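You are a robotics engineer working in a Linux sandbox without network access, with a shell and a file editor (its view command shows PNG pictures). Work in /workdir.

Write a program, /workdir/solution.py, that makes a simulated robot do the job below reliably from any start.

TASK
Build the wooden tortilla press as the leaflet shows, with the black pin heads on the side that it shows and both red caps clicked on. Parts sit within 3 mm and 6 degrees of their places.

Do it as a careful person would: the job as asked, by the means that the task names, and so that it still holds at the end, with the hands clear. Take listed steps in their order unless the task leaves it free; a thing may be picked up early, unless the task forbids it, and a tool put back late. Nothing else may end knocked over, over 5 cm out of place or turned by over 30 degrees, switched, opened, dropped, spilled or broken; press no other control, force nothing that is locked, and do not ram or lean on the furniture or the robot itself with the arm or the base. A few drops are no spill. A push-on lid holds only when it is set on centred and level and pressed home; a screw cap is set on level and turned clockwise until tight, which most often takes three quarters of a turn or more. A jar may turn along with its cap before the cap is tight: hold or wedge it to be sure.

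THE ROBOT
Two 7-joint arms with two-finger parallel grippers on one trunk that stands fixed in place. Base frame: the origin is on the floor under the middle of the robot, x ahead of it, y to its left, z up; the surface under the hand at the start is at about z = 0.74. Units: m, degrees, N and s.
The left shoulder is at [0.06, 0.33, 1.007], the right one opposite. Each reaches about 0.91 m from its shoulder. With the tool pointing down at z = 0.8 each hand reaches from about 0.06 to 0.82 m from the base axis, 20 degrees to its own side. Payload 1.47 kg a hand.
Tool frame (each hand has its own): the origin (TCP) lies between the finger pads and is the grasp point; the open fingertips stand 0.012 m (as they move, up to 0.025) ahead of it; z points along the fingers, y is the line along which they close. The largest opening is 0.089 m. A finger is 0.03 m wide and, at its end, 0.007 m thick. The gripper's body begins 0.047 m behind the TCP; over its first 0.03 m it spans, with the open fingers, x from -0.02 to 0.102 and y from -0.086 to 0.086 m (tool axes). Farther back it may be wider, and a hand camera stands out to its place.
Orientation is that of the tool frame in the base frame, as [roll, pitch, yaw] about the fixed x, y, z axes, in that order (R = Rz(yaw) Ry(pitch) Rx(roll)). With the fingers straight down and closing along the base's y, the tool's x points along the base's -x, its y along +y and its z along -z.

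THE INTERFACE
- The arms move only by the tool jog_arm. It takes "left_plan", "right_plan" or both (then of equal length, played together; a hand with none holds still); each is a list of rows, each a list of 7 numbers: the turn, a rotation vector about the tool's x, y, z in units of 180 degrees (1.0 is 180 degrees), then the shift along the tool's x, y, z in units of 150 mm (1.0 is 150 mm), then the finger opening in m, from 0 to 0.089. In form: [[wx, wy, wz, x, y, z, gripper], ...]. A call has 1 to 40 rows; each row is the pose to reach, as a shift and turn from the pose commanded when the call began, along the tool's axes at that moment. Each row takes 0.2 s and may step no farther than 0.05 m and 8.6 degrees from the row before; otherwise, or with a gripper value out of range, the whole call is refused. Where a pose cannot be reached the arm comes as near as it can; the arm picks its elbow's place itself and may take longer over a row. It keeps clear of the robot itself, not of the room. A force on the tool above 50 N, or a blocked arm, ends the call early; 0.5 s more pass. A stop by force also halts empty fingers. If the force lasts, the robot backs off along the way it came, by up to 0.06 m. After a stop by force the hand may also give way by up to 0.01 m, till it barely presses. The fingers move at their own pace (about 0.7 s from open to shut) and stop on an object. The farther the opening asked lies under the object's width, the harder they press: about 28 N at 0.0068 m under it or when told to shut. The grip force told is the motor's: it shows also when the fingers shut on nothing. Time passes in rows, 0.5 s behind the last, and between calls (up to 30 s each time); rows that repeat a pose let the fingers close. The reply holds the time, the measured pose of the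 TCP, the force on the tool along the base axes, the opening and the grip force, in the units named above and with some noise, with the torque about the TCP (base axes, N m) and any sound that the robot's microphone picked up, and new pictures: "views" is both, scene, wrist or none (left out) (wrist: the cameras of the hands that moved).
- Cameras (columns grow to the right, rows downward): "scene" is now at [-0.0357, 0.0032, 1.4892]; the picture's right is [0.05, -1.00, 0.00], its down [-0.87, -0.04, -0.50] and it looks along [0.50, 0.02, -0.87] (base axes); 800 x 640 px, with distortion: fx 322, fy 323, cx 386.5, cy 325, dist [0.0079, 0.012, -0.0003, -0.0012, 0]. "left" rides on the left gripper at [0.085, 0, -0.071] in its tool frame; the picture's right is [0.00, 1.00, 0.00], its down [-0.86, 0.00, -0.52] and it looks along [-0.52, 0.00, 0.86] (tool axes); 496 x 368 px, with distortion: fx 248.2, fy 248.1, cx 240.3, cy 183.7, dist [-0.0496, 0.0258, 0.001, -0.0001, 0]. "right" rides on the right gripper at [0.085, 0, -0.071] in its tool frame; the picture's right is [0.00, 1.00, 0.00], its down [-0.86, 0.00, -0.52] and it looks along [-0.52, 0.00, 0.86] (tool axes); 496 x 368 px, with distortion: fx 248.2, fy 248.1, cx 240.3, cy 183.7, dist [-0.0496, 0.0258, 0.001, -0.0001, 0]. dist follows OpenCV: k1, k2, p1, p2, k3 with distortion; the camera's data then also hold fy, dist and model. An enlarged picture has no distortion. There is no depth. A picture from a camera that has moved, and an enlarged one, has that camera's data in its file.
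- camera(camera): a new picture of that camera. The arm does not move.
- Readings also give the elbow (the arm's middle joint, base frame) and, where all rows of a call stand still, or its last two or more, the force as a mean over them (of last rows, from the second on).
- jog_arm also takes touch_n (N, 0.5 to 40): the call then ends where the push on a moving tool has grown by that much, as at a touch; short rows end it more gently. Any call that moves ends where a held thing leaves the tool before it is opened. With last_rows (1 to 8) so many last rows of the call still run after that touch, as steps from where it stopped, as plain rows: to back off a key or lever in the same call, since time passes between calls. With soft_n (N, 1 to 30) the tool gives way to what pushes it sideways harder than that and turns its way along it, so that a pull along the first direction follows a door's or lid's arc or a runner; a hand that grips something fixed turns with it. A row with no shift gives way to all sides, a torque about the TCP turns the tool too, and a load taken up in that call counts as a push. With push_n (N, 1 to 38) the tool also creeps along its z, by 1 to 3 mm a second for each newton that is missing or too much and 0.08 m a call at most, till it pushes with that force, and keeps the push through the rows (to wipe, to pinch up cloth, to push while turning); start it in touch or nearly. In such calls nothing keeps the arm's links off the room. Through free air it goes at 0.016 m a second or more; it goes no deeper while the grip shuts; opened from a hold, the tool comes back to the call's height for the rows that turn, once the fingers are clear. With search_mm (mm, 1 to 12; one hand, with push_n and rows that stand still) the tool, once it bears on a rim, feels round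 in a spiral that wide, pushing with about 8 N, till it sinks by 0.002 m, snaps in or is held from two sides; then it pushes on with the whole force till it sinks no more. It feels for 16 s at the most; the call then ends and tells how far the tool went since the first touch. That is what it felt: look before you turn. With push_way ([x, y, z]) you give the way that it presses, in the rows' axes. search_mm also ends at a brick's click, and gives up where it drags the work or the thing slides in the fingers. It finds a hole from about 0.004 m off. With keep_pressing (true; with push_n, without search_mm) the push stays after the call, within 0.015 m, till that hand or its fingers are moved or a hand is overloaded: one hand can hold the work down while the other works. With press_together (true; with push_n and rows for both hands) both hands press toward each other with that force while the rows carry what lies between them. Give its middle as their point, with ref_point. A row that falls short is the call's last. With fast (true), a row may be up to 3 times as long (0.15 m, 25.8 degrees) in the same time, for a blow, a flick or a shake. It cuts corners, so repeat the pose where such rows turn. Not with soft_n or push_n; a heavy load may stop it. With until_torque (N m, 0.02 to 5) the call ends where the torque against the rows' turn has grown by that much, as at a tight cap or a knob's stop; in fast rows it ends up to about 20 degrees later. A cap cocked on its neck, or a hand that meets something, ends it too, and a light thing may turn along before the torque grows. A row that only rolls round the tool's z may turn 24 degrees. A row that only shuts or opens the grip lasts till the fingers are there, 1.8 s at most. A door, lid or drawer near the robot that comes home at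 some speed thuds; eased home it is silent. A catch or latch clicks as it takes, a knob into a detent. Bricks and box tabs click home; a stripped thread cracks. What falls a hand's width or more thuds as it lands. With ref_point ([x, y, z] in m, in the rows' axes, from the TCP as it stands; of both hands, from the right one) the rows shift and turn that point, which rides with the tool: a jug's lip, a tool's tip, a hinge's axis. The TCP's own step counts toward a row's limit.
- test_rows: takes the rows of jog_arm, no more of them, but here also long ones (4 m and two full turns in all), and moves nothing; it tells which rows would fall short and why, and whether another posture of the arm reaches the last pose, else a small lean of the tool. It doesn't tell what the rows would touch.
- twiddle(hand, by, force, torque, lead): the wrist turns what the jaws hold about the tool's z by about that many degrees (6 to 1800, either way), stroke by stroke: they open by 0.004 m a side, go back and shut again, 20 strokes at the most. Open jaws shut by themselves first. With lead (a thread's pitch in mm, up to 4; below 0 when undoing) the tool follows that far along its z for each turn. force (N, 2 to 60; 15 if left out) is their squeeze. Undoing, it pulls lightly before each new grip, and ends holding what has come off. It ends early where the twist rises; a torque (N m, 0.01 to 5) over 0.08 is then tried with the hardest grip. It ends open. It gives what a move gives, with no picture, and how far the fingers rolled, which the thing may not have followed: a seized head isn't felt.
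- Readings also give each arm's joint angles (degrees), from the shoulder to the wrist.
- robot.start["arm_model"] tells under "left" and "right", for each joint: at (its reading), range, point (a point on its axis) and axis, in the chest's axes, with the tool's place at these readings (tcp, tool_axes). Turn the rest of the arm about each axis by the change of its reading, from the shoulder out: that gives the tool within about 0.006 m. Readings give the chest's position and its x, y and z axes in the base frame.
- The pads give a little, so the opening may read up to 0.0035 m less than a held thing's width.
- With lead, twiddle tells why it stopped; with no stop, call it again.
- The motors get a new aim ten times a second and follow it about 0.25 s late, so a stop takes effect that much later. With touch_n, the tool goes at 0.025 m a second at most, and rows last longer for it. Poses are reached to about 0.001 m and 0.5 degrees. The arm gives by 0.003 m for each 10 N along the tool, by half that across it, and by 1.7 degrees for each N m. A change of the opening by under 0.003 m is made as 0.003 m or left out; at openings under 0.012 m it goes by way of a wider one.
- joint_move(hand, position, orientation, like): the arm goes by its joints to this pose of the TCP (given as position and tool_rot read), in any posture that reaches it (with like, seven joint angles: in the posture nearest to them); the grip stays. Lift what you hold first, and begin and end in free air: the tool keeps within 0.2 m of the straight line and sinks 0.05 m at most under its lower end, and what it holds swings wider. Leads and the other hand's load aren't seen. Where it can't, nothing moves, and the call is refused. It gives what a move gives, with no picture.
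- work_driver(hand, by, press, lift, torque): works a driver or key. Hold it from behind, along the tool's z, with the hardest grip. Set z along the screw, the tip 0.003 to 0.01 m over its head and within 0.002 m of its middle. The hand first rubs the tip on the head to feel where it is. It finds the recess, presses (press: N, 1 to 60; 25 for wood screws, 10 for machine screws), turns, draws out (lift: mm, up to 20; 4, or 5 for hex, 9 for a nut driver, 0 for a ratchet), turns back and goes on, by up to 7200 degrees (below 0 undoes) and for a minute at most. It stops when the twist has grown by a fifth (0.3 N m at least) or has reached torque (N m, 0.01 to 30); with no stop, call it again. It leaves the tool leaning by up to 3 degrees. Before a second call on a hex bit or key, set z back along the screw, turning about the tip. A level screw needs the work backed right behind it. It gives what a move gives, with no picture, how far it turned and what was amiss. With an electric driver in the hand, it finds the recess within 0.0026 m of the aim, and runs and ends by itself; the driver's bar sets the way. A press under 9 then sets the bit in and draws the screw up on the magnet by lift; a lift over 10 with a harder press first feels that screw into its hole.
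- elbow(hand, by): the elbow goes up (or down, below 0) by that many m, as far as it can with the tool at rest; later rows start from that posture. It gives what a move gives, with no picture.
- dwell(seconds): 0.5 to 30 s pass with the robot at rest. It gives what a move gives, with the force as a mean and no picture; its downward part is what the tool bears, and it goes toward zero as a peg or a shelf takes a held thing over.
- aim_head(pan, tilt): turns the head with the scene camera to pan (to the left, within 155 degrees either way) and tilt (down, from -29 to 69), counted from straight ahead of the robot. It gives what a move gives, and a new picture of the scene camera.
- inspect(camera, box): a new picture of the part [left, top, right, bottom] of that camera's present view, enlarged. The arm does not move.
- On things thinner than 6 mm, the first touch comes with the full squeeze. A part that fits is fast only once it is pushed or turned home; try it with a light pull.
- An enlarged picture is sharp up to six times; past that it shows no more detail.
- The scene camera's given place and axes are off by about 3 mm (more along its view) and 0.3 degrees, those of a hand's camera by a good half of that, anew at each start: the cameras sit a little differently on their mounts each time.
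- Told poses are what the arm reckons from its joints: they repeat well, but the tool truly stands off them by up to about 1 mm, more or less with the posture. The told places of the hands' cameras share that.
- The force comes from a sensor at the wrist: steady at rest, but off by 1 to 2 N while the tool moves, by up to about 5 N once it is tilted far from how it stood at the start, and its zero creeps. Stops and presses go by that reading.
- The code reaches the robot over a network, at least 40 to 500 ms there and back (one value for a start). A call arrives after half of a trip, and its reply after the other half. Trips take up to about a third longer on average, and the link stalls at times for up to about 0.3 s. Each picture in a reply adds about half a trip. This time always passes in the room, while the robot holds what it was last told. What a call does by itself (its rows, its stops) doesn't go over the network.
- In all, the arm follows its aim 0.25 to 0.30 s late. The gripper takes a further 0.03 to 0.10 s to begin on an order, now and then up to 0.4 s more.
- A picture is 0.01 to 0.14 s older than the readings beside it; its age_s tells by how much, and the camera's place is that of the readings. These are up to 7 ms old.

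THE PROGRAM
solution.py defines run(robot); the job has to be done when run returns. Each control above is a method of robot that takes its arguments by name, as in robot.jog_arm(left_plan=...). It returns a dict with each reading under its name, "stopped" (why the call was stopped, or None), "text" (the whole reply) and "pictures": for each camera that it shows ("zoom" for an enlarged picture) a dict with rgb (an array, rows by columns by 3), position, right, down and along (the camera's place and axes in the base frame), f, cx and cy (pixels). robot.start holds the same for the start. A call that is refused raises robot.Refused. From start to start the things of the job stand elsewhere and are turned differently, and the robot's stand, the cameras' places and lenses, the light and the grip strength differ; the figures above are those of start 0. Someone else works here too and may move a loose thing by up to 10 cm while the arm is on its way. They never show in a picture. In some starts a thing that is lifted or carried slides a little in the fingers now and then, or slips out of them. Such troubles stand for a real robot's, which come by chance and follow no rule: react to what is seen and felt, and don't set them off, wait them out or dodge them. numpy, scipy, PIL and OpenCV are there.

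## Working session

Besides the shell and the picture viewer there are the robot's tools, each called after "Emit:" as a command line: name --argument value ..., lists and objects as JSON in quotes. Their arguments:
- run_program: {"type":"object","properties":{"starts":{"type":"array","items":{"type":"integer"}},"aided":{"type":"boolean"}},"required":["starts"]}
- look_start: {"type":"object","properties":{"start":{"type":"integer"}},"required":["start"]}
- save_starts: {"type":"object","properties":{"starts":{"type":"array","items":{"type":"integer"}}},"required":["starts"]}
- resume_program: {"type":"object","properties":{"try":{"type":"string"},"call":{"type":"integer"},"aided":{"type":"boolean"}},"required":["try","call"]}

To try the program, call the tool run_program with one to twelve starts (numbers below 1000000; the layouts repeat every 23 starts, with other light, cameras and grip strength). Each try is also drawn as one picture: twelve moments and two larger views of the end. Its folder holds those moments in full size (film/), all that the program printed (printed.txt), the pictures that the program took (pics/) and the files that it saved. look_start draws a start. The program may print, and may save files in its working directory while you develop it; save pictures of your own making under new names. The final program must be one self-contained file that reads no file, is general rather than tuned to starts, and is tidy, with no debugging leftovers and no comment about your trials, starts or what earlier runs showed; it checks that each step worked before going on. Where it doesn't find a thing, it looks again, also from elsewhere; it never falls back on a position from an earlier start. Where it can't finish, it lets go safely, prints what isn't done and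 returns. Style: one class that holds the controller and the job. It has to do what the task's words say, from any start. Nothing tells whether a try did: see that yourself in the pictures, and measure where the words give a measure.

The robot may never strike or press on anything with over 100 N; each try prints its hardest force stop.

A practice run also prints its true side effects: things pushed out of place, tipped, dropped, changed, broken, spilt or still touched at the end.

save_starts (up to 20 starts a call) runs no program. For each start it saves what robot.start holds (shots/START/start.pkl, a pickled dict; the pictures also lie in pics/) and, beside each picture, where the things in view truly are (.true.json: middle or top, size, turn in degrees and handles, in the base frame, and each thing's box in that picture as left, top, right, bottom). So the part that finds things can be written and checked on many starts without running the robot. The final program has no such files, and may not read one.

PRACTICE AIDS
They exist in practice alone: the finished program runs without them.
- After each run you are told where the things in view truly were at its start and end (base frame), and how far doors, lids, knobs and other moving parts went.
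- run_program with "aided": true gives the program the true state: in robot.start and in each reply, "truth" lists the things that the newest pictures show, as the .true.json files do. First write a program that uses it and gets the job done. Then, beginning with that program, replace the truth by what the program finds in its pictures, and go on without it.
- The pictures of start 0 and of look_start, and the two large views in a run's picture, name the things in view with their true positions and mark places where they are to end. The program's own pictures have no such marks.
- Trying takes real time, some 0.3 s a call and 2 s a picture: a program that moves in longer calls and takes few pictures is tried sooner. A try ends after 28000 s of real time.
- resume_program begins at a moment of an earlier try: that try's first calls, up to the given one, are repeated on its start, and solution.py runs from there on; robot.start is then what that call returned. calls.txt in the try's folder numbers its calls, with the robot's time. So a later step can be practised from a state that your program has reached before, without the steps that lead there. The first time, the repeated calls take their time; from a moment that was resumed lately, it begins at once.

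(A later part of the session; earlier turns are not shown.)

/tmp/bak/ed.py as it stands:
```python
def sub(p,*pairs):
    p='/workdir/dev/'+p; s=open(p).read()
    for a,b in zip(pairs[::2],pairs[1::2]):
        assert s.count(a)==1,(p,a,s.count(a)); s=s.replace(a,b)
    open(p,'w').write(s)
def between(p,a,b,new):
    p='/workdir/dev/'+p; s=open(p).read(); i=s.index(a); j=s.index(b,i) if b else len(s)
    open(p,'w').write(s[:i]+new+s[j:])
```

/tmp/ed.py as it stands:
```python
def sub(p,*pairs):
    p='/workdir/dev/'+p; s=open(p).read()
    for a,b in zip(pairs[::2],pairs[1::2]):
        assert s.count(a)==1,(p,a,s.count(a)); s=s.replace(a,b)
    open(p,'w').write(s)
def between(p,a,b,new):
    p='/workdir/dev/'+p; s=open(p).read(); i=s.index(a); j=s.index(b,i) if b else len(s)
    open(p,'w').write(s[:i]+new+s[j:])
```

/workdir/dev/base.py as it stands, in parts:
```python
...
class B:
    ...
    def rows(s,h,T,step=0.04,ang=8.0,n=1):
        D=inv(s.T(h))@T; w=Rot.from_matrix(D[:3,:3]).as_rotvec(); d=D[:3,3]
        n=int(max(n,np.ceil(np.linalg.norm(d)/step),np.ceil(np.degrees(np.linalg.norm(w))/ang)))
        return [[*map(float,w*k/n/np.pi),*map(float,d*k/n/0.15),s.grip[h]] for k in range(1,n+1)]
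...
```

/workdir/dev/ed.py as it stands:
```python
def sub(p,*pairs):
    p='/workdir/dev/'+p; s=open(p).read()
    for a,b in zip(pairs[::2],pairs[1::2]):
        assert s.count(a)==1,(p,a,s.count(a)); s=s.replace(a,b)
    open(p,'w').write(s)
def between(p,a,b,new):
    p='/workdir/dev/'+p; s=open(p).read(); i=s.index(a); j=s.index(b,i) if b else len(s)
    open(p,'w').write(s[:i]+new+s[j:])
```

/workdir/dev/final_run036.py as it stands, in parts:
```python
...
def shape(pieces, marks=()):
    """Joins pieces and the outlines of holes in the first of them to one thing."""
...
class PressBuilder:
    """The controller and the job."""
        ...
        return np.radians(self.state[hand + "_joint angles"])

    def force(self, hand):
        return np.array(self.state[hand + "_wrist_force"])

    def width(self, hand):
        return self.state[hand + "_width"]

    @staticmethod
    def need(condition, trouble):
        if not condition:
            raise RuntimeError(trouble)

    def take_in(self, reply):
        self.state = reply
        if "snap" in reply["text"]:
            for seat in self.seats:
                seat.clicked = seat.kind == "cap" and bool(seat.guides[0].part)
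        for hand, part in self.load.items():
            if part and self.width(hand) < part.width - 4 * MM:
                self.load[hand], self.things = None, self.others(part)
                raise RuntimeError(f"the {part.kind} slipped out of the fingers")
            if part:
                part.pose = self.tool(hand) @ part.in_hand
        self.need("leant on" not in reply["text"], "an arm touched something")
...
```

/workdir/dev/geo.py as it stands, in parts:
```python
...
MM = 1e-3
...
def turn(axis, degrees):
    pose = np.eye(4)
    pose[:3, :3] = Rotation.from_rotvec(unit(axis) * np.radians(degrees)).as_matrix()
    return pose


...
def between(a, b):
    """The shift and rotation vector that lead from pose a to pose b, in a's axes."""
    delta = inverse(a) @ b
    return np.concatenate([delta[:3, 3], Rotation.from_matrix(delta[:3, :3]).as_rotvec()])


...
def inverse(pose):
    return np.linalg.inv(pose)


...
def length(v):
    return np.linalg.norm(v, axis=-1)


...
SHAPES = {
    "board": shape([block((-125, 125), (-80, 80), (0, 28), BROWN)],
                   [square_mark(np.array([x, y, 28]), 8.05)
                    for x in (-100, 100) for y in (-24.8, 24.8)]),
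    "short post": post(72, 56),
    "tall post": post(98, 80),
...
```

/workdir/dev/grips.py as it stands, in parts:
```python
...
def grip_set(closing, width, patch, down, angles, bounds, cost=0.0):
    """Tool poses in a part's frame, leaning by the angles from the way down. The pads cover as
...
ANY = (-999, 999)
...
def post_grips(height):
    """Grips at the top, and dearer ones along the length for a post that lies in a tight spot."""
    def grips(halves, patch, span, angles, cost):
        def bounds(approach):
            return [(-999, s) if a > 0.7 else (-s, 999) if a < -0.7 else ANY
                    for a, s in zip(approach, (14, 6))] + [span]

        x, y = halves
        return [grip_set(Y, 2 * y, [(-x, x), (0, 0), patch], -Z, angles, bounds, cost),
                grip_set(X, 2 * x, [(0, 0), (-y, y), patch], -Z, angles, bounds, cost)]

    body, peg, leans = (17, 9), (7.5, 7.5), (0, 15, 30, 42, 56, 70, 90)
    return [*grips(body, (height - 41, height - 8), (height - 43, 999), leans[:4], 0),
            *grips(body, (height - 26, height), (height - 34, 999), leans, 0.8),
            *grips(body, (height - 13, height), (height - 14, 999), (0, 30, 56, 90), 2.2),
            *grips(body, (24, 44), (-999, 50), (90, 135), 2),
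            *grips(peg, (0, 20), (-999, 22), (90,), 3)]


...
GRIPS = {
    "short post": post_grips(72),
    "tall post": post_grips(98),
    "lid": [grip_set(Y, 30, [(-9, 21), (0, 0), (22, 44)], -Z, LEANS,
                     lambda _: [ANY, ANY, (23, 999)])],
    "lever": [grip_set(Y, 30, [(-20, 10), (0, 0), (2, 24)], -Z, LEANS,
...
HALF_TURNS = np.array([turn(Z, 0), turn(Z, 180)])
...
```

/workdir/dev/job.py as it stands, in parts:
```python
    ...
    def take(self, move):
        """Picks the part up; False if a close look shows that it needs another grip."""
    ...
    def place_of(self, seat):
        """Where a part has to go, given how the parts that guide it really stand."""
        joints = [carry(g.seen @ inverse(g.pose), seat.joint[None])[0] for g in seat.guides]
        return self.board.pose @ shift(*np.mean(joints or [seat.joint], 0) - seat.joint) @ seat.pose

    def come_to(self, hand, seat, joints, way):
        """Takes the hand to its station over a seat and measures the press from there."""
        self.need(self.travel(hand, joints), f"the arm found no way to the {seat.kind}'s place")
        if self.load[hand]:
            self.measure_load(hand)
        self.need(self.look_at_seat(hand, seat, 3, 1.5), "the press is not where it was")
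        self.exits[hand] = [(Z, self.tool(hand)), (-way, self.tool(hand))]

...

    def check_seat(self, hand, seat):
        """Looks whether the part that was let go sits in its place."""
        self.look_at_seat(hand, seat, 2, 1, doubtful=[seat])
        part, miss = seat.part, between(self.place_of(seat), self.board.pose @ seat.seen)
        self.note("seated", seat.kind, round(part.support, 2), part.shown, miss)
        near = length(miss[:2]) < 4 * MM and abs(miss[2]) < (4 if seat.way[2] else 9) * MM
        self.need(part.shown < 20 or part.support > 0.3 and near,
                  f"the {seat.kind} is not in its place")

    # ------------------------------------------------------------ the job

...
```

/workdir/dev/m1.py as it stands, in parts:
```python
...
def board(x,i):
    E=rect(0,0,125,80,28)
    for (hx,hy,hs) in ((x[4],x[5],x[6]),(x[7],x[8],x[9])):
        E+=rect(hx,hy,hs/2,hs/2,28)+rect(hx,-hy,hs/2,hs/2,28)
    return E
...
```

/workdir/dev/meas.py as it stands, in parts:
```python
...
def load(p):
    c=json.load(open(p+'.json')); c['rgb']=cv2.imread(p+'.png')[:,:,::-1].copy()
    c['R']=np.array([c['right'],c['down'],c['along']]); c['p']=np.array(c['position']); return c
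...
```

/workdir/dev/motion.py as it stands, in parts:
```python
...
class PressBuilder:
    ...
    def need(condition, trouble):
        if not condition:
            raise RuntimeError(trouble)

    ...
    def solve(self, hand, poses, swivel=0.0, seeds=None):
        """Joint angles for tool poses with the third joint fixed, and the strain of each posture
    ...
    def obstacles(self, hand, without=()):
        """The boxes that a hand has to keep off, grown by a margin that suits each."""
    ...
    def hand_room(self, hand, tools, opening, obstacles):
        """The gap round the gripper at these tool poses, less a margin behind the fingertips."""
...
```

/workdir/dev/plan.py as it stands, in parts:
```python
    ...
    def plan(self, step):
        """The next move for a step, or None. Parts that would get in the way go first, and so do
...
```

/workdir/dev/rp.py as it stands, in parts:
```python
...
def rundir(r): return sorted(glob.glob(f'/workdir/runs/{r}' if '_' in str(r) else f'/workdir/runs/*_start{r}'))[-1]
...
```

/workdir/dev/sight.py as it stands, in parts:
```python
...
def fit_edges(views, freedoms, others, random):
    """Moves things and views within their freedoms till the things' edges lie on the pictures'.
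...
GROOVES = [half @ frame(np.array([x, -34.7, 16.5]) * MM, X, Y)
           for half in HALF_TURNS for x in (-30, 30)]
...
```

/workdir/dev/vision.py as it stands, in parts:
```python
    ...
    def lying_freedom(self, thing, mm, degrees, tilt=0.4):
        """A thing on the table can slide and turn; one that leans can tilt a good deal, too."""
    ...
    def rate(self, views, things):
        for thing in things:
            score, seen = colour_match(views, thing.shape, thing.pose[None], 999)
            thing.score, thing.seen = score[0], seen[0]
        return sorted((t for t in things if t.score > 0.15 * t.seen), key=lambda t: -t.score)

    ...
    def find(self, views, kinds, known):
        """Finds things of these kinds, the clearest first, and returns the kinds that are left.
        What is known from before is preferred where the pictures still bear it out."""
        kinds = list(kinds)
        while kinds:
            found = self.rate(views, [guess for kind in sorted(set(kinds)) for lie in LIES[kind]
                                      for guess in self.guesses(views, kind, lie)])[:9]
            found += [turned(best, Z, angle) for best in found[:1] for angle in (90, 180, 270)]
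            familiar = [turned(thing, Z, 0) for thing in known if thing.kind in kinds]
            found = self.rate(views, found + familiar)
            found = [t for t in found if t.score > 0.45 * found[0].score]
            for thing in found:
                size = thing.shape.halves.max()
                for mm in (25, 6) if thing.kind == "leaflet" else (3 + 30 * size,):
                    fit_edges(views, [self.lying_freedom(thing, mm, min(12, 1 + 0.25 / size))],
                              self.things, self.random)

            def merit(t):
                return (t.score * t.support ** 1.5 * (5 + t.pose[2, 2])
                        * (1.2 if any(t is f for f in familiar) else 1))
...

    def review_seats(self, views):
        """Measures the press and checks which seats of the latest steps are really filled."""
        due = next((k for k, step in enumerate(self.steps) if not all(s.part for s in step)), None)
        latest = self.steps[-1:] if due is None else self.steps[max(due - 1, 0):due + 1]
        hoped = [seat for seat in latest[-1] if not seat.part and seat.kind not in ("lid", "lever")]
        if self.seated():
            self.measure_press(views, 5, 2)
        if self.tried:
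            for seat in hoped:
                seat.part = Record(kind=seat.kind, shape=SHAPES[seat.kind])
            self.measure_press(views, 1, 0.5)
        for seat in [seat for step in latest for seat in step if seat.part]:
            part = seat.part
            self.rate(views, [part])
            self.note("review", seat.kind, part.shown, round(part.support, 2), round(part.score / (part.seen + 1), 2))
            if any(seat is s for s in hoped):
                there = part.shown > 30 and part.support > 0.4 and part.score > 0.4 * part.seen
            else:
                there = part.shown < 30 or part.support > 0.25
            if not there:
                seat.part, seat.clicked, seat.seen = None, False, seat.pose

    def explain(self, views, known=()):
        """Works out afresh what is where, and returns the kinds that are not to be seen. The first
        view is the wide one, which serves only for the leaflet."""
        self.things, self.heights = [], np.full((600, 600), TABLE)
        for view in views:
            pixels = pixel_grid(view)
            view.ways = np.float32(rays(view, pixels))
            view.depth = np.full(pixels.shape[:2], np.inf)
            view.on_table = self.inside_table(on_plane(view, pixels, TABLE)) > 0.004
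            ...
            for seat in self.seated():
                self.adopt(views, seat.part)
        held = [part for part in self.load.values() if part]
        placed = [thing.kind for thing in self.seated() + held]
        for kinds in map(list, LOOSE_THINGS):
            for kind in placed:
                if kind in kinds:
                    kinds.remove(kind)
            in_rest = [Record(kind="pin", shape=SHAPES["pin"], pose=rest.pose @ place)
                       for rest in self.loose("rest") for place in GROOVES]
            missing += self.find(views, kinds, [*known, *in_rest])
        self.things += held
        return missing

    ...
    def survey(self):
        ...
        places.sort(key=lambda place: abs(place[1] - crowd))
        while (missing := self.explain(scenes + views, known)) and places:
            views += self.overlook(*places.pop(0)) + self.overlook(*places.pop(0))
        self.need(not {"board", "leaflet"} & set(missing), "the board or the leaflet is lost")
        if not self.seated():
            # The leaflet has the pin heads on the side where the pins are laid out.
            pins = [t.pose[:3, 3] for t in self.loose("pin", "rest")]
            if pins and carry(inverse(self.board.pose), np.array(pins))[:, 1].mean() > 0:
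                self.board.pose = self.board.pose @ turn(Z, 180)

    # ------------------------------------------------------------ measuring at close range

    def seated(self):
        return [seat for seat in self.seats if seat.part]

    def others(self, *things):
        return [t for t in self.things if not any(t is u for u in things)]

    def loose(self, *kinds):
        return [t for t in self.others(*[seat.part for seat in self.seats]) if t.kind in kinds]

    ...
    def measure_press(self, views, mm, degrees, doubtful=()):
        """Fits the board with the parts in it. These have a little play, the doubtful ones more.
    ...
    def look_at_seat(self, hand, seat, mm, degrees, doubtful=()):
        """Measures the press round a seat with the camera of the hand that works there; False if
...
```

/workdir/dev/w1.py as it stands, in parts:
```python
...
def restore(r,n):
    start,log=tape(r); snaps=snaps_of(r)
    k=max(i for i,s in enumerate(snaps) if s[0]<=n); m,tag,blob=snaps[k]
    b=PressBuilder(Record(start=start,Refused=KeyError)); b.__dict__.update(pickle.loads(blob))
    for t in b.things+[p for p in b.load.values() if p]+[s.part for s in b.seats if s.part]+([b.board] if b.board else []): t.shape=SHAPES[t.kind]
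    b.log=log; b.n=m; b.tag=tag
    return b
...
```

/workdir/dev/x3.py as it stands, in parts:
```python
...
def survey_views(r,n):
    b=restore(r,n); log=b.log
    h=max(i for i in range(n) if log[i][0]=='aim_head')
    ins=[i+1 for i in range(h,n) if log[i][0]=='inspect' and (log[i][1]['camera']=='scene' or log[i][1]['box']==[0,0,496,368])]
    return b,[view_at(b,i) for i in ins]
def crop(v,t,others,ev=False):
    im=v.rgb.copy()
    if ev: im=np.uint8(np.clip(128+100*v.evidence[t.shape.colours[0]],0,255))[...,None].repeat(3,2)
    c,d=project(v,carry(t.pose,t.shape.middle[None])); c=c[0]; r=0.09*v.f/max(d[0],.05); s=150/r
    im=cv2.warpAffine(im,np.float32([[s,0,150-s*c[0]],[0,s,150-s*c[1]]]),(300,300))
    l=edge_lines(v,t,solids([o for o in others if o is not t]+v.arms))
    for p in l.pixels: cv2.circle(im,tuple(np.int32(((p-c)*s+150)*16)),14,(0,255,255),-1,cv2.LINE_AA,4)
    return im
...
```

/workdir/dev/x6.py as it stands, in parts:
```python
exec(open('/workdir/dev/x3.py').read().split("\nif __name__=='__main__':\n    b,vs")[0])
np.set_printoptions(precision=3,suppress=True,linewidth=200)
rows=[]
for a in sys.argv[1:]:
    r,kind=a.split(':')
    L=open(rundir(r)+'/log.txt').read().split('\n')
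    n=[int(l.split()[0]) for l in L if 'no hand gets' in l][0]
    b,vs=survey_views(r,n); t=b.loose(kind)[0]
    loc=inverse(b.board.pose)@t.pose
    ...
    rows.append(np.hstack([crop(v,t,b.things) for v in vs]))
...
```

```bash
cd /workdir/dev; ./lg 045_start146 60 150 210; echo ...; grep -n "survey\|review\|centre" ../runs/045_start146/log.txt | tail -22 | cut -c1-170; ls ../runs/045_start146/*survey*
```

```text
60 load short post [0.55 0.47 0.41] [-0.2 -0.2 -0.3 | -0.1 0.2 0]
61 press 0.96 [0.1 0 0 | 0 0 0] [boa:21:0.93 sho:31:0.99]
63 fed short post 0 -0.5 [-1.1 0.8 2.8] None
67 press 0.87 [0.3 0.3 0 | 0 0 -0.1] [boa:26:0.88 sho:31:0.99 sho:98:0.83]
67 seated short post 0.83 98 [0.2 -0.1 -0.4 | -0.1 0 0.1]
69 move tall post right 0.1 True [ 0.001 -0. -1. 0.607 -0.235 0.821] [ 0.002 -0. -1. 0.453 0.011 0.824]
72 part tall post [0.89] 0.86 119 [-0.8 -0.1 -0.4 | 0 0.3 0.2]
74 part tall post [0.88] 0.8 128 [0.1 0.1 -0.1 | 0.2 0 0]
77 grip tall post 0.88 0.84 137
77 taken tall post 0.034 None
80 DROP tall post [-0.094 0.018 0.137]
82 setback the tall post slipped out of the fingers
89 review short post 127 0.7 0.16
89 review short post 170 0.81 0.24
89 review tall post 213 0.19 -0.7
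89 review tall post 174 0.52 0.42
95 review short post 252 0.72 0.18
95 review short post 301 0.76 0.23
95 review tall post 225 0.18 -0.67
95 review tall post 234 0.46 0.15
95 survey 5 24s [[-2.5 2.3 -2.4 | 0 0.3 0.2] [1.6 0.5 0 | 0 0 0] [-1.2 0.6 -3.6 | 0 0 0]]
95 move tall post right 0.3 True [ 0.002 -0.26 -0.966 0.44 -0.222 0.824] [-0.003 -0.259 -0.966 0.451 -0.036 0.828]
99 part tall post [0.85] 0.82 109 [-1.3 0.3 -0.7 | -0.1 -0.1 0.3]
101 part tall post [0.89] 0.86 115 [0 -0.1 -0.1 | 0 0.1 -0.1]
104 grip tall post 0.87 0.82 123
104 taken tall post 0.034 None
107 load tall post [0.6 0.52 0.46] [-0.6 0.5 0.1 | 0.7 -0.1 0]
108 press 0.95 [1.4 -0.7 -1.3 | 0 0 -0.1] [boa:43:0.95]
111 load tall post [0.59 0.52 0.46] [0.5 0.2 -0.5 | 0.5 -0.1 0]
112 press 0.95 [-0.2 -0.2 0 | 0 0 0] [boa:24:0.95]
114 fed tall post 0 -0.8 [-0.5 -0.1 1.6] None
118 press 0.85 [0 0 -0.1 | 0 0 0] [boa:19:0.96 tal:100:0.91 tal:11:0.1]
118 seated tall post 0.91 100 [0.1 0.3 -0.7 | 0 -0.1 0.1]
120 move lid left 1.0 True [-0.003 -0.001 -1. 0.635 0.211 0.79 ] [-0. 0. -1. 0.559 -0.016 0.817]
123 part lid [0.86] 0.82 181 [1.9 0.1 -1.0 | 0 0.2 -0.1]
125 part lid [0.88] 0.85 163 [-0.4 0.1 -0.2 | 0 0 0]
128 grip lid 0.82 0.77 146
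128 taken lid 0.03 None
132 load lid [0.54 0.48 0.42] [1.0 0.5 -0.5 | 0.1 0.1 0]
133 press 0.94 [0 0.6 0.1 | 0 0 0.2] [boa:10:0.94]
136 load lid [0.48 0.41 0.35] [-2.1 0.6 0.4 | 0.4 4.2 -0.1]
139 load lid [0.55 0.47 0.41] [-2.2 0.4 0.7 | 0.4 4.7 -0.2]
140 press 0.9 [0.7 0 0.2 | 0 0 -0.1] [boa:8:0.97 sho:16:0.97 sho:18:0.98 tal:6:0.98 tal:4:0.01]
142 fed lid 0 -0.1 [-0.2 0.3 -1.3] None
143 press 0.98 [0.3 -0.1 -0.2 | 0 0 -0.1] [boa:6:0.98 sho:27:0.97 sho:27:0.98]
148 press 0.69 [-0.1 0.9 0 | 0 0 -0.1] [boa:47:0.87 sho:55:0.96 sho:71:0.9 tal:108:0.72 tal:110:0.13 lid:177:0.8]
148 seated lid 0.8 177 [-0.8 -0.4 -0.4 | 0 0.2 -0.1]
150 move pin right 1.4 True [-0.055 0.262 -0.964 0.68 -0.382 0.774] [-0.064 0.26 -0.963 0.654 -0.073 0.818]
...
1:18 survey 5 39s [[-2.5 2.3 -2.4 | 0.0 0.3 0.2] [1.6 0.5 0.0 | 0.0 0.0 0.0] [-1.2 0.6 -3.6 | 0.0 -0.0 -0.0]]
34:89 review short post 127 0.7 0.16
35:89 review short post 170 0.81 0.24
36:89 review tall post 213 0.19 -0.7
37:89 review tall post 174 0.52 0.42
38:95 review short post 252 0.72 0.18
39:95 review short post 301 0.76 0.23
40:95 review tall post 225 0.18 -0.67
41:95 review tall post 234 0.46 0.15
42:95 survey 5 24s [[-2.5 2.3 -2.4 | 0.0 0.3 0.2] [1.6 0.5 0.0 | 0.0 0.0 0.0] [-1.2 0.6 -3.6 | 0.0 -0.0 -0.0]]
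138:292 review pin 52 0.71 0.35
139:292 review cap 75 0.27 -0.29
140:298 review pin 143 0.6 0.39
141:298 review cap 75 0.27 -0.29
142:298 survey 5 12s [[-2.5 2.3 -2.4 | 0.0 0.3 0.2] [1.6 0.5 0.0 | 0.0 0.0 0.0] [-1.2 0.6 -3.6 | 0.0 -0.0 -0.0]]
164:348 review cap 143 0.71 0.95
165:354 review cap 107 0.71 0.95
166:354 survey 5 10s [[-2.5 2.3 -2.4 | 0.0 0.3 0.2] [1.6 0.5 0.0 | 0.0 0.0 0.0] [-1.2 0.6 -3.6 | 0.0 -0.0 -0.0]]
168:356 press centre [32:0.89 48:0.69 86:0.74] [-0.5 0.9]
169:359 press centre [38:0.85 48:0.8 78:0.75] [-0.0 1.1]
../runs/045_start146/v018_survey.jpg
../runs/045_start146/v095_survey.jpg
../runs/045_start146/v298_survey.jpg
../runs/045_start146/v354_survey.jpg
```

```bash
cd /workdir/dev; export OMP_NUM_THREADS=1 OPENBLAS_NUM_THREADS=1; python x6.py "045_start147:tall post"
```

```text
045_start147 151 plan [0.732 0.13  0.759] [-0.982 -0.19  -0.002] board frame [-0.113 -0.106  0.018] [ 0.991  0.135 -0.002] [-0.002 -0.001 -1.   ] 0.71
```

View /workdir/runs/045_start146/v095_survey.jpg

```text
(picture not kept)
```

View /tmp/m.jpg

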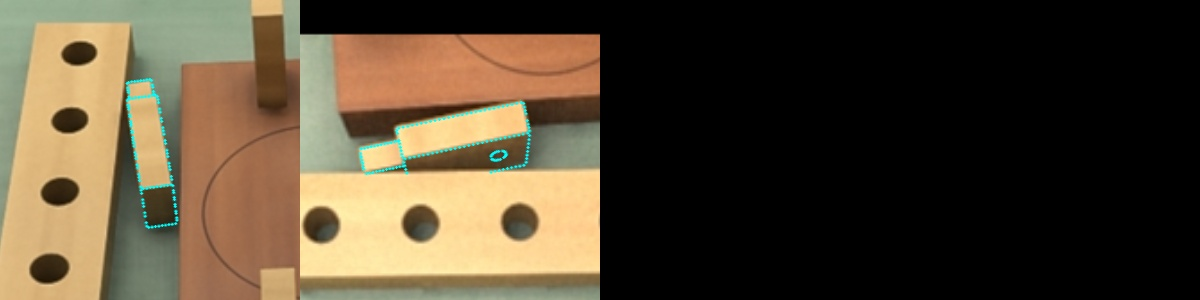

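```bash
cd /workdir/runs; python3 - <<'E'
import glob,re,collections
n=0
for f in sorted(glob.glob('0[2-4]*/log.txt')):
    L=open(f).read().split('\n')
    for i,l in enumerate(L):
        if ' press ' in l and i+1<len(L) and ' seated ' in L[i+1]:
            n+=1
            bad=[m for m in re.findall(r'(\w+):(\d+):([\d.]+)',l) if int(m[1])>=30 and float(m[2])<0.42]
            if bad: print(f[:14],l.split()[0],bad,L[i+1][:40])
print(n)
low=[]
for f in sorted(glob.glob('0[2-4]*/log.txt')):
    for l in open(f):
        m=re.match(r'(\d+) review ([a-z ]+) (\d+) ([\d.]+) (-?[\d.]+)',l)
        if m and int(m[3])>=30 and 0.25<float(m[4])<0.56: low.append((f[:12],*m.groups()))
for x in low: print(x)
E
```

```text
023_start120/l 317 [('cap', '59', '0.39')] 317 seated lever 0.88 154 [0.2 -0.0 0.3 
028_start139/l 118 [('boa', '40', '0.22'), ('tal', '76', '0.36'), ('tal', '45', '0.26')] 118 seated tall post 0.36 76 [-3.0 5.1 0
041_start143/l 69 [('sho', '106', '0.37')] 69 seated short post 0.37 106 [-0.4 -0.3
045_start143/l 534 [('pin', '44', '0.4')] 534 seated lever 0.78 154 [0.4 0.1 1.1 |
045_start146/l 148 [('tal', '110', '0.13')] 148 seated lid 0.8 177 [-0.8 -0.4 -0.4 |
045_start146/l 268 [('tal', '46', '0.03')] 268 seated pin 0.83 116 [-0.9 -0.1 0.3 |
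045_start146/l 336 [('tal', '66', '0.41')] 336 seated cap 0.89 80 [-0.2 0.4 1.2 | -
282
('021_start104', '14', 'cap', '230', '0.46', '0.95')
('021_start104', '199', 'cap', '330', '0.49', '0.89')
('026_start124', '289', 'cap', '203', '0.45', '0.93')
('026_start125', '419', 'cap', '207', '0.44', '0.97')
('026_start126', '314', 'pin', '123', '0.49', '0.17')
('026_start127', '376', 'cap', '334', '0.53', '0.95')
('026_start129', '370', 'cap', '204', '0.45', '0.92')
('027_start130', '358', 'cap', '73', '0.51', '0.28')
('027_start130', '364', 'cap', '128', '0.46', '0.58')
('027_start132', '370', 'cap', '72', '0.54', '0.66')
('027_start132', '376', 'cap', '190', '0.43', '0.78')
('027_start133', '327', 'cap', '186', '0.37', '0.77')
('027_start135', '402', 'cap', '206', '0.46', '0.94')
('028_start136', '349', 'cap', '138', '0.29', '-0.39')
('028_start137', '492', 'cap', '178', '0.52', '0.81')
('028_start140', '398', 'cap', '286', '0.55', '0.64')
('028_start154', '265', 'cap', '207', '0.5', '0.8')
('028_start154', '435', 'cap', '195', '0.4', '0.81')
('035_start145', '12', 'cap', '249', '0.55', '0.9')
('035_start145', '130', 'cap', '186', '0.51', '0.74')
('041_start142', '188', 'tall post', '151', '0.33', '-0.2')
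('041_start142', '194', 'tall post', '180', '0.29', '-0.13')
('041_start142', '406', 'cap', '284', '0.52', '0.49')
('041_start142', '457', 'lever', '459', '0.55', '0.67')
('041_start142', '463', 'lever', '458', '0.55', '0.69')
('041_start142', '471', 'lever', '459', '0.54', '0.67')
('041_start142', '485', 'lever', '459', '0.55', '0.67')
('041_start142', '491', 'pin', '185', '0.39', '-0.06')
('041_start142', '499', 'lever', '459', '0.55', '0.67')
('041_start142', '505', 'pin', '232', '0.36', '-0.06')
('041_start143', '462', 'cap', '266', '0.41', '0.38')
('041_start143', '527', 'lever', '247', '0.53', '0.72')
('041_start143', '527', 'pin', '145', '0.33', '-0.18')
('041_start143', '555', 'lever', '247', '0.54', '0.69')
('041_start143', '555', 'pin', '143', '0.35', '-0.18')
('041_start143', '561', 'lever', '405', '0.54', '0.6')
('041_start143', '569', 'lever', '247', '0.53', '0.72')
('041_start143', '569', 'pin', '145', '0.34', '-0.18')
('041_start143', '575', 'pin', '209', '0.36', '-0.15')
('041_start145', '376', 'pin', '161', '0.26', '-0.27')
('041_start145', '412', 'pin', '112', '0.27', '-0.3')
('042_start141', '271', 'cap', '188', '0.43', '0.76')
('043_start145', '10', 'pin', '93', '0.27', '-0.3')
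('043_start145', '16', 'pin', '292', '0.34', '-0.42')
('043_start145', '24', 'pin', '114', '0.35', '-0.3')
('043_start145', '44', 'pin', '156', '0.3', '-0.27')
('044_start145', '123', 'cap', '118', '0.52', '0.83')
('045_start146', '89', 'tall post', '174', '0.52', '0.42')
('045_start146', '95', 'tall post', '234', '0.46', '0.15')
('045_start146', '292', 'cap', '75', '0.27', '-0.29')
('045_start146', '298', 'cap', '75', '0.27', '-0.29')
('045_start150', '300', 'cap', '226', '0.45', '0.96')
('045_start150', '533', 'cap', '214', '0.55', '0.97')
('045_start150', '539', 'cap', '214', '0.55', '0.83')
```

```bash
cd /workdir/dev; export OMP_NUM_THREADS=1 OPENBLAS_NUM_THREADS=1; cp vision.py /tmp/vision_old.py; cp job.py /tmp/job_old.py; cat > /tmp/e.py <<'E'
from ed import *
between('vision.py','''    def review_seats(''','''    def explain(''','''    def review_seats(self, views):
        """Measures the press and empties the seats whose parts turn out not to be there."""
        for mm, degrees in ((5, 2), (1, 0.5)) if self.seated() else ():
            self.measure_press(views, mm, degrees)
        self.note("review", [(s.kind[:3], s.part.shown, round(s.part.support, 2)) for s in self.seated()])
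        for seat in self.deserted():
            seat.part, seat.clicked, seat.seen = None, False, seat.pose

''')
sub('vision.py','''            in_rest = [Record(kind="pin", shape=SHAPES["pin"], pose=rest.pose @ place)
                       for rest in self.loose("rest") for place in GROOVES]
            missing += self.find(views, kinds, [*known, *in_rest])
''','''            likely = [("pin", rest.pose @ place) for rest in self.loose("rest") for place in GROOVES]
            likely += [(s.kind, self.board.pose @ s.pose) for s in self.open_seats() if self.tried]
            likely = [Record(kind=kind, shape=SHAPES[kind], pose=pose) for kind, pose in likely]
            missing += self.find(views, kinds, [*known, *likely])
''','''                self.board.pose = self.board.pose @ turn(Z, 180)

    # ---''','''                self.board.pose = self.board.pose @ turn(Z, 180)
        for seat in self.open_seats():
            for part in self.loose(seat.kind):
                if seat.kind not in ("lid", "lever") and self.is_home(seat, part.pose):
                    seat.part, part.pose = part, self.board.pose @ seat.pose

    # ---''','''    def others(self, *things):''','''    def open_seats(self):
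        """The empty seats of the step that is due."""
        empty = ([seat for seat in step if not seat.part] for step in self.steps)
        return next(filter(None, empty), [])

    def deserted(self):
        """The filled seats in which the last measurement missed the part."""
        return [seat for seat in self.seated() if seat.part.shown > 40 and seat.part.support < 0.24]

    def others(self, *things):''')
between('job.py','''    def check_seat(''','''    # ------------------------------------------------------------ the job''','''    def check_seat(self, hand, seat):
        """Looks whether the part that was let go sits in its place, and its neighbours in theirs."""
        self.look_at_seat(hand, seat, 2, 1, doubtful=[seat])
        part, pose = seat.part, self.board.pose @ seat.seen
        self.note("seated", seat.kind, round(part.support, 2), part.shown, between(self.place_of(seat), pose))
        self.need(part.shown < 20 or part.support > 0.3 and self.is_home(seat, pose),
                  f"the {seat.kind} is not in its place")
        self.need(not self.deserted(), "a part has left its place")

''')
sub('job.py','''    def come_to(''','''    def is_home(self, seat, pose):
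        miss = inverse(self.place_of(seat)) @ pose
        squareness = min(miss[2, 2], abs(miss[1, 1]) if seat.way[2] else 1)
        return (squareness > 0.95 and length(miss[:2, 3]) < 4 * MM
                and abs(miss[2, 3]) < (4 if seat.way[2] else 9) * MM)

    def come_to(''')
sub('grips.py','''            *grips(peg, (0, 20), (-999, 22), (90,), 3)]
''','''            *grips(peg, (0, 20), (-999, 22), (90,), 3),
            grip_set(Y, 18, [(-17, -12), (0, 0), (height / 2, height / 2 + 20)], X, (0,),
                     lambda _: [(-999, -13.3), ANY, ANY], 3)]
''','Grips at the top, and dearer ones along the length for a post that lies in a tight spot.','Grips at the top, and dearer ones along the length for a post that lies in a tight spot.')
E
PYTHONPATH=. python /tmp/e.py; ./mk; awk 'length>100' geo.py grips.py sight.py motion.py vision.py plan.py job.py | grep -v 'self.note'
cat > y6.py <<'E'
exec(open('/workdir/dev/x3.py').read().split("\nif __name__=='__main__':\n    b,vs")[0])
np.set_printoptions(precision=3,suppress=True,linewidth=200)
for n in (151,165,179):
    b=restore('045_start147',n); step=next(s for s in b.steps if not all(x.part for x in s)); m=b.plan(step)
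    t=b.loose('tall post')[0]
    print(b.tag,t.pose[:3,3],m and (m.hand,m.cost,m.width,m.grip[:3,3],(m.take.pose@m.grip)[:3,2],bool(m.seat)))
    g=GRIPS['tall post'][-1]; tools=((t.pose@HALF_TURNS)@g.poses[:,None]).reshape(-1,4,4)
    print(g.poses[:,:3,3],g.costs,b.hand_room('left',tools,0.025,b.obstacles('left',[t])),b.solve('left',tools)[1])
E
python y6.py
```

```text
built
            likely = [("pin", rest.pose @ place) for rest in self.loose("rest") for place in GROOVES]
        """Looks whether the part that was let go sits in its place, and its neighbours in theirs."""
plan [0.732 0.13  0.759] ('left', np.float64(12.34499779506604), 0.018000000000000002, array([-0.038,  0.   ,  0.059]), array([ 0.001,  0.006, -1.   ]), False)
[[-0.038  0.     0.059]
 [-0.038  0.     0.059]] [4.424 4.424] [ 0.002 -0.173  0.002 -0.173] [ 0. inf  0. inf]
plan [0.732 0.13  0.759] ('left', np.float64(13.340613020110528), 0.018000000000000002, array([-0.038,  0.   ,  0.059]), array([ 0.001,  0.008, -1.   ]), False)
[[-0.038  0.     0.059]
 [-0.038  0.     0.059]] [4.424 4.424] [ 0.002 -0.173  0.002 -0.173] [ 0. inf  0. inf]
shoot [0.732 0.131 0.759] None
[[-0.038  0.     0.059]
 [-0.038  0.     0.059]] [4.424 4.424] [ 0.    -0.173  0.    -0.173] [ 0. inf  0. inf]
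```

```bash
cd /workdir/dev; export OMP_NUM_THREADS=1 OPENBLAS_NUM_THREADS=1; cat > /tmp/e.py <<'E'
from ed import *
sub('vision.py','''("pin", rest.pose @ place) for rest in self.loose("rest") for place in GROOVES]''','''("pin", rest.pose @ spot) for rest in self.loose("rest") for spot in GROOVES]''')
sub('job.py','sits in its place, and its neighbours in theirs.','sits in its place, and the others in theirs.')
E
PYTHONPATH=. python /tmp/e.py; cat > y7.py <<'E'
exec(open('/workdir/dev/x3.py').read().split("\nif __name__=='__main__':\n    b,vs")[0])
np.set_printoptions(precision=3,suppress=True,linewidth=200)
# every survey with seated parts: forget the part that was seated last, and see whether it is taken in again; also list weak supports
for r in sys.argv[1:]:
    L=open(rundir(r)+'/log.txt').read().split('\n')
    for i,l in enumerate(L):
        if ' survey ' not in l: continue
        n=int(l.split()[0]); b,vs=survey_views(r,n)
        if not b.seated(): continue
        last=b.seated()[-1]; had=len(b.seated()); t0=time.time()
        if last.kind not in('lid','lever'): last.part=None
        known=[t for t in b.others(*[s.part for s in b.seats],*b.load.values()) if not (t.kind==last.kind and b.is_home(last,t.pose))]
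        m=b.explain(vs[:5],known)
        weak=[(s.kind[:3],s.part.shown,round(float(s.part.support),2)) for s in b.seated() if s.part.support<0.4]
        for st in b.open_seats():
            for part in b.loose(st.kind):
                if st.kind not in ("lid", "lever") and b.is_home(st, part.pose): st.part=part
        print(r,n,last.kind,had,'->',len(b.seated()),'' if had==len(b.seated()) else 'DIFF',m,weak,flush=True)
        if had!=len(b.seated()): print('    ',[((inverse(b.place_of(last))@t.pose)[:3,3],round(t.pose[2,2],2),round(float(t.support),2)) for t in b.loose(last.kind)])
E
(timeout 575 python y7.py 045_start146 045_start143 045_start144 026_start124 026_start125 026_start126 026_start127 026_start128 026_start129 > /tmp/a.txt 2>&1 & timeout 575 python y7.py 045_start150 041_start142 027_start130 027_start131 027_start132 027_start133 027_start134 027_start135 028_start136 028_start137 028_start138 028_start139 028_start140 028_start154 > /tmp/b.txt 2>&1; wait); cut -c1-230 /tmp/a.txt /tmp/b.txt
```

```text
045_start146 95 tall post 3 -> 2 DIFF [] []
     [(array([-0.009, -0.236, -0.005]), np.float64(1.0), 0.78), (array([ 0.005, -0.004,  0.024]), np.float64(1.0), 0.78)]
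045_start146 298 pin 9 -> 9  [] [('tal', 142, 0.24)]
045_start146 354 cap 10 -> 10  [] [('tal', 144, 0.35)]
045_start143 235 short post 2 -> 2  [] []
045_start143 259 short post 2 -> 2  [] []
045_start143 358 tall post 4 -> 3 DIFF ['tall post'] []
     []
045_start143 418 lid 5 -> 5  [] []
045_start143 564 lever 8 -> 8  [] []
045_start143 658 pin 9 -> 9  [] []
045_start143 677 pin 9 -> 9  [] []
045_start143 771 cap 10 -> 10  [] []
045_start144 74 short post 1 -> 1  ['cap'] []
045_start144 144 short post 2 -> 2  [] []
045_start144 221 tall post 4 -> 4  [] [('sho', 500, 0.26)]
045_start144 414 lever 8 -> 8  [] []
045_start144 528 cap 10 -> 9 DIFF ['cap'] []
     []
026_start124 289 cap 7 -> 7  [] []
026_start124 419 cap 10 -> 10  [] []
026_start125 419 cap 10 -> 10  [] []
026_start126 86 short post 1 -> 1  [] []
026_start126 127 short post 1 -> 1  [] []
026_start126 314 pin 6 -> 6  [] []
026_start126 493 cap 10 -> 10  [] []
026_start127 376 cap 10 -> 10  [] []
026_start128 460 cap 10 -> 9 DIFF ['cap'] []
     []
026_start129 288 pin 9 -> 9  [] []
026_start129 370 cap 10 -> 10  [] []
045_start150 123 short post 2 -> 2  [] []
045_start150 300 cap 7 -> 7  [] [('sho', 190, 0.34)]
045_start150 354 lever 8 -> 8  [] []
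045_start150 428 pin 9 -> 9  [] []
045_start150 539 cap 10 -> 10  [] []
041_start142 72 short post 1 -> 1  [] []
041_start142 122 short post 2 -> 2  [] []
041_start142 194 tall post 3 -> 3  [] []
041_start142 265 tall post 4 -> 3 DIFF [] []
     [(array([ 0.019, -0.001,  0.166]), np.float64(-1.0), 0.84)]
041_start142 287 tall post 4 -> 3 DIFF ['tall post'] []
     []
041_start142 406 cap 7 -> 7  [] []
041_start142 463 lever 8 -> 8  [] []
041_start142 477 lever 8 -> 8  [] []
041_start142 491 lever 8 -> 8  [] []
041_start142 505 lever 8 -> 8  [] []
027_start130 364 cap 10 -> 10  [] []
027_start131 88 short post 1 -> 1  ['short post'] []
027_start131 118 short post 1 -> 1  ['short post'] []
027_start131 148 short post 1 -> 1  ['short post'] []
027_start131 178 short post 1 -> 1  ['short post'] []
027_start132 376 cap 10 -> 10  [] []
027_start133 327 cap 10 -> 10  [] []
027_start134 397 cap 10 -> 9 DIFF ['cap'] [('cap', 199, 0.39)]
     []
027_start135 402 cap 10 -> 10  [] []
028_start136 355 pin 9 -> 9  [] []
028_start136 440 cap 10 -> 10  [] []
028_start137 492 cap 10 -> 10  [] []
028_start138 351 cap 10 -> 10  [] []
028_start139 132 tall post 4 -> 3 DIFF ['tall post'] []
     []
028_start139 435 cap 10 -> 10  [] []
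028_start140 335 pin 9 -> 9  [] []
028_start140 398 cap 10 -> 10  [] []
028_start154 141 tall post 4 -> 4  [] []
```

```bash
cd /workdir/dev; export OMP_NUM_THREADS=1 OPENBLAS_NUM_THREADS=1; cat > /tmp/e.py <<'E'
from ed import *
between('vision.py','''    def review_seats(''','''    def explain(''','''    def review_seats(self, views):
        """Measures the press and checks that the parts of the latest steps are really in it."""
        begun = [step for step in self.steps if any(seat.part for seat in step)]
        for mm, degrees in ((5, 2), (1, 0.5)) if begun else ():
            self.measure_press(views, mm, degrees)
        self.note("review", [(s.kind[:3], s.part.shown, round(s.part.support, 2)) for s in self.seated()])
        for step in begun[-1:]:
            self.vacate(step)

''')
between('vision.py','''    def deserted(''','''    def others(''','''    @staticmethod
    def vacate(seats):
        """Empties the seats in which the last measurement missed the part, and returns them."""
        empty = [s for s in seats if s.part and s.part.shown > 35 and s.part.support < 0.25]
        for seat in empty:
            seat.part, seat.clicked, seat.seen = None, False, seat.pose
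        return empty

''')
sub('job.py','self.need(not self.deserted(),','self.need(not self.vacate(self.seats),')
E
PYTHONPATH=. python /tmp/e.py; cat > y8.py <<'E'
exec(open('/workdir/dev/x3.py').read().split("\nif __name__=='__main__':\n    b,vs")[0])
np.set_printoptions(precision=3,suppress=True,linewidth=200)
sv=PressBuilder.find; rows=[]
class Stop(Exception): pass
for a in sys.argv[1:]:
    r,n=a.split(':'); b,vs=survey_views(r,int(n)); last=b.seated()[-1]; last.part=None
    def f(self,views,kinds,known):
        if last.kind in kinds:
            t=Record(kind=last.kind,shape=SHAPES[last.kind],pose=self.board.pose@last.pose); self.rate(views,[t]); s0=t.score/t.seen
            size=t.shape.halves.max(); fit_edges(views,[self.lying_freedom(t,3+30*size,min(12,1+.25/size))],self.things,self.random); self.rate(views,[t])
            print(a,round(s0,2),round(t.score/t.seen,2),t.seen,t.shown,t.support,between(self.board.pose@last.pose,t.pose))
            rows.append(np.hstack([cv2.resize(crop(v,t,self.things,e),(150,150)) for e in (0,1) for v in views[:4]])); raise Stop
        return sv(self,views,kinds,known)
    PressBuilder.find=f
    try: b.explain(vs[:5],[])
    except Stop: pass
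cv2.imwrite('/tmp/m.jpg',np.vstack(rows)[:,:,::-1])
E
python y8.py 045_start143:358 041_start142:265 041_start142:287 028_start139:132 045_start144:528 026_start128:460 027_start134:397
```

```text
045_start143:358 -0.07 -0.06 2311.9604666279665 126 0.7127850247132022 [-0.    -0.001  0.    -0.001 -0.     0.008]
041_start142:265 0.06 0.09 3704.7271673257055 149 0.8480993585628467 [ 0.002 -0.001  0.001  0.001 -0.002 -0.015]
041_start142:287 0.08 0.08 5308.450402055327 201 0.7766105887260711 [ 0.002 -0.     0.001  0.002 -0.002 -0.016]
028_start139:132 0.02 0.03 3680.8355304343995 143 0.726477600769611 [-0.     0.     0.    -0.002  0.001 -0.002]
045_start144:528 0.99 0.96 456.49461144182686 88 0.6528015353046788 [-0.    -0.001  0.002 -0.051 -0.    -0.   ]
026_start128:460 0.14 0.13 379.0676637416478 85 0.7266897493582368 [-0.     0.001 -0.001  0.045 -0.     0.   ]
027_start134:397 0.14 0.14 753.8714149105954 112 0.6075707661130332 [ 0.    -0.     0.002  0.02  -0.001 -0.   ]
```

View /tmp/m.jpg

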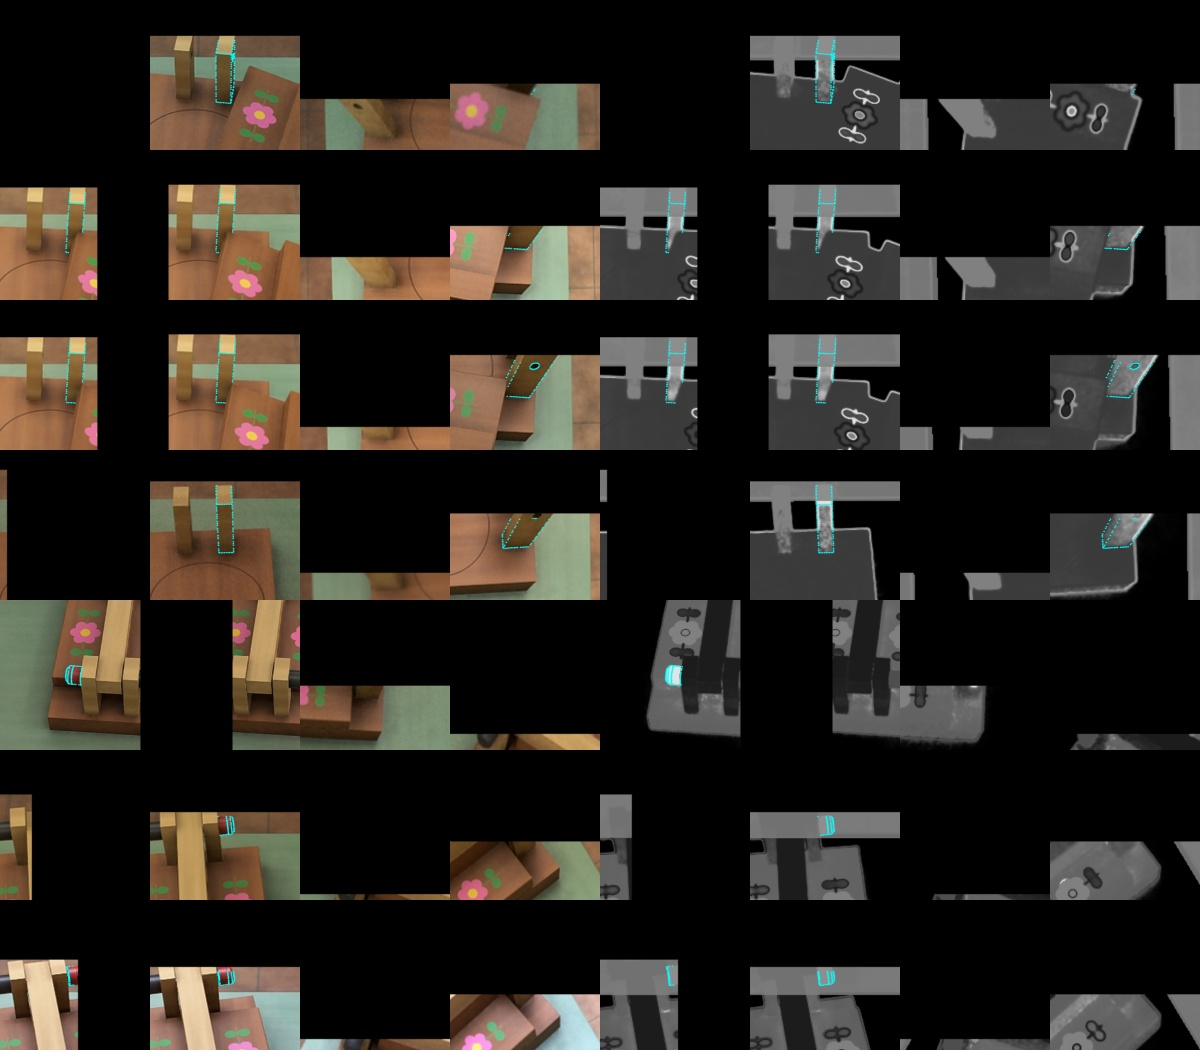

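```bash
cd /workdir/dev; export OMP_NUM_THREADS=1 OPENBLAS_NUM_THREADS=1; cat > /tmp/e.py <<'E'
from ed import *
sub('vision.py','''            found = self.rate(views, found + familiar)
            found = [t for t in found if t.score > 0.45 * found[0].score]
''','''            found = self.rate(views, found)
            found = [t for t in found if t.score > 0.45 * found[0].score]
            found += self.rate(views, familiar)
''')
E
PYTHONPATH=. python /tmp/e.py; (timeout 575 python y7.py 045_start146 045_start144 > /tmp/a.txt 2>&1 & timeout 575 python y7.py 045_start143 > /tmp/b.txt 2>&1; wait); cut -c1-230 /tmp/a.txt /tmp/b.txt; ./mkres 045_start146 84 pass
```

```text
045_start146 95 tall post 3 -> 2 DIFF [] []
     [(array([-0.009, -0.236, -0.005]), np.float64(1.0), 0.78), (array([ 0.005, -0.004,  0.024]), np.float64(1.0), 0.78)]
045_start146 298 pin 9 -> 9  [] [('tal', 142, 0.24)]
045_start146 354 cap 10 -> 10  [] [('tal', 144, 0.35)]
045_start144 74 short post 1 -> 1  [] []
045_start144 144 short post 2 -> 2  [] []
045_start144 221 tall post 4 -> 4  [] [('sho', 500, 0.26)]
045_start144 414 lever 8 -> 8  [] []
045_start144 528 cap 10 -> 10  [] []
045_start143 235 short post 2 -> 2  [] []
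045_start143 259 short post 2 -> 2  [] []
045_start143 358 tall post 4 -> 3 DIFF ['tall post'] []
     []
045_start143 418 lid 5 -> 5  [] []
045_start143 564 lever 8 -> 8  [] []
045_start143 658 pin 9 -> 9  [] []
045_start143 677 pin 9 -> 8 DIFF [] []
     [(array([-0.075,  0.336, -0.327]), np.float64(-0.09), 0.79)]
045_start143 771 cap 10 -> 10  [] []
built
```

```bash
cd /workdir/dev; export OMP_NUM_THREADS=1 OPENBLAS_NUM_THREADS=1; ./lg 045_start143 640 690 200; cat > y9.py <<'E'
exec(open('/workdir/dev/x3.py').read().split("\nif __name__=='__main__':\n    b,vs")[0])
np.set_printoptions(precision=3,suppress=True,linewidth=200)
b,vs=survey_views('045_start143',677); last=b.seated()[-1]; last.part=None
known=[t for t in b.others(*[s.part for s in b.seats],*b.load.values()) if not (t.kind==last.kind and b.is_home(last,t.pose))]
print([(t.kind,t.pose[:3,3]) for t in known])
m=b.explain(vs[:5],known); t=b.loose('pin')[0]; print(t.pose,t.score,t.seen,t.shown,t.support,t.least)
cv2.imwrite('/tmp/m.jpg',np.hstack([crop(v,t,b.things) for v in vs[1:5]])[:,:,::-1])
E
python y9.py
```

```text
640 grip cap 0.81 0.76 106
640 taken cap 0.0218 None
643 DROP cap [-0.098 0.073 0.124]
644 TEXT jog_arm None heard: thud
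645 setback the cap slipped out of the fingers
652 review pin 49 0.8 0.03
652 review cap 89 0.13 -0.39
658 review pin 111 0.65 0.24
658 review cap 89 0.14 -0.38
658 survey 5 13s [[7.1 -0.2 -2.1 | -0.1 0 -0.2] [1.0 0.2 -0.2 | 0 0 0] [-0.2 1.1 -1.2 | 0 0 0]]
660 move cap right 3.7 True [ 0.01 0.818 -0.575 0.673 -0.32 0.769] [ 0.281 0.542 -0.792 0.789 -0.05 0.835]
663 part cap [0.33 0.34] 0.3 117 [-0.6 0.9 0.6 | 0 0 0]
663 setback the cap is not where it was
671 review pin 49 0.82 0.03
671 review cap 89 0.15 -0.39
677 review pin 49 0.81 0.06
677 review cap 189 0.15 -0.55
677 survey 6 14s [[7.1 -0.2 -2.1 | -0.1 0 -0.2] [1.0 0.2 -0.2 | 0 0 0] [-0.2 1.1 -1.2 | 0 0 0]]
679 move cap right 3.0 True [-0.024 -0.358 -0.933 0.675 -0.29 0.77 ] [ 0.282 0.323 -0.904 0.786 -0.046 0.843]
683 part cap [0.82 0.44] 0.79 135 [-0.6 -0.6 -0.7 | 0.5 0.1 0]
685 part cap [0.82 0.46] 0.81 136 [-0.2 0 -0.2 | -0.7 0.1 0]
688 grip cap 0.76 0.72 136
688 taken cap 0.0221 None
[('leaflet', array([0.482, 0.157, 0.741])), ('board', array([0.701, 0.025, 0.74 ])), ('block', array([0.67 , 0.222, 0.74 ])), ('rest', array([0.679, 0.371, 0.74 ])), ('cap', array([ 0.673, -0.318,  0.751]))]
[[-0.009 -0.995  0.1    0.508]
 [-0.086  0.1    0.991  0.411]
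 [-0.996  0.    -0.086  0.749]
 [ 0.     0.     0.     1.   ]] 8.220597682246005 18.768593775860293 20 0.7894996990266127 0.6469803535157606
```

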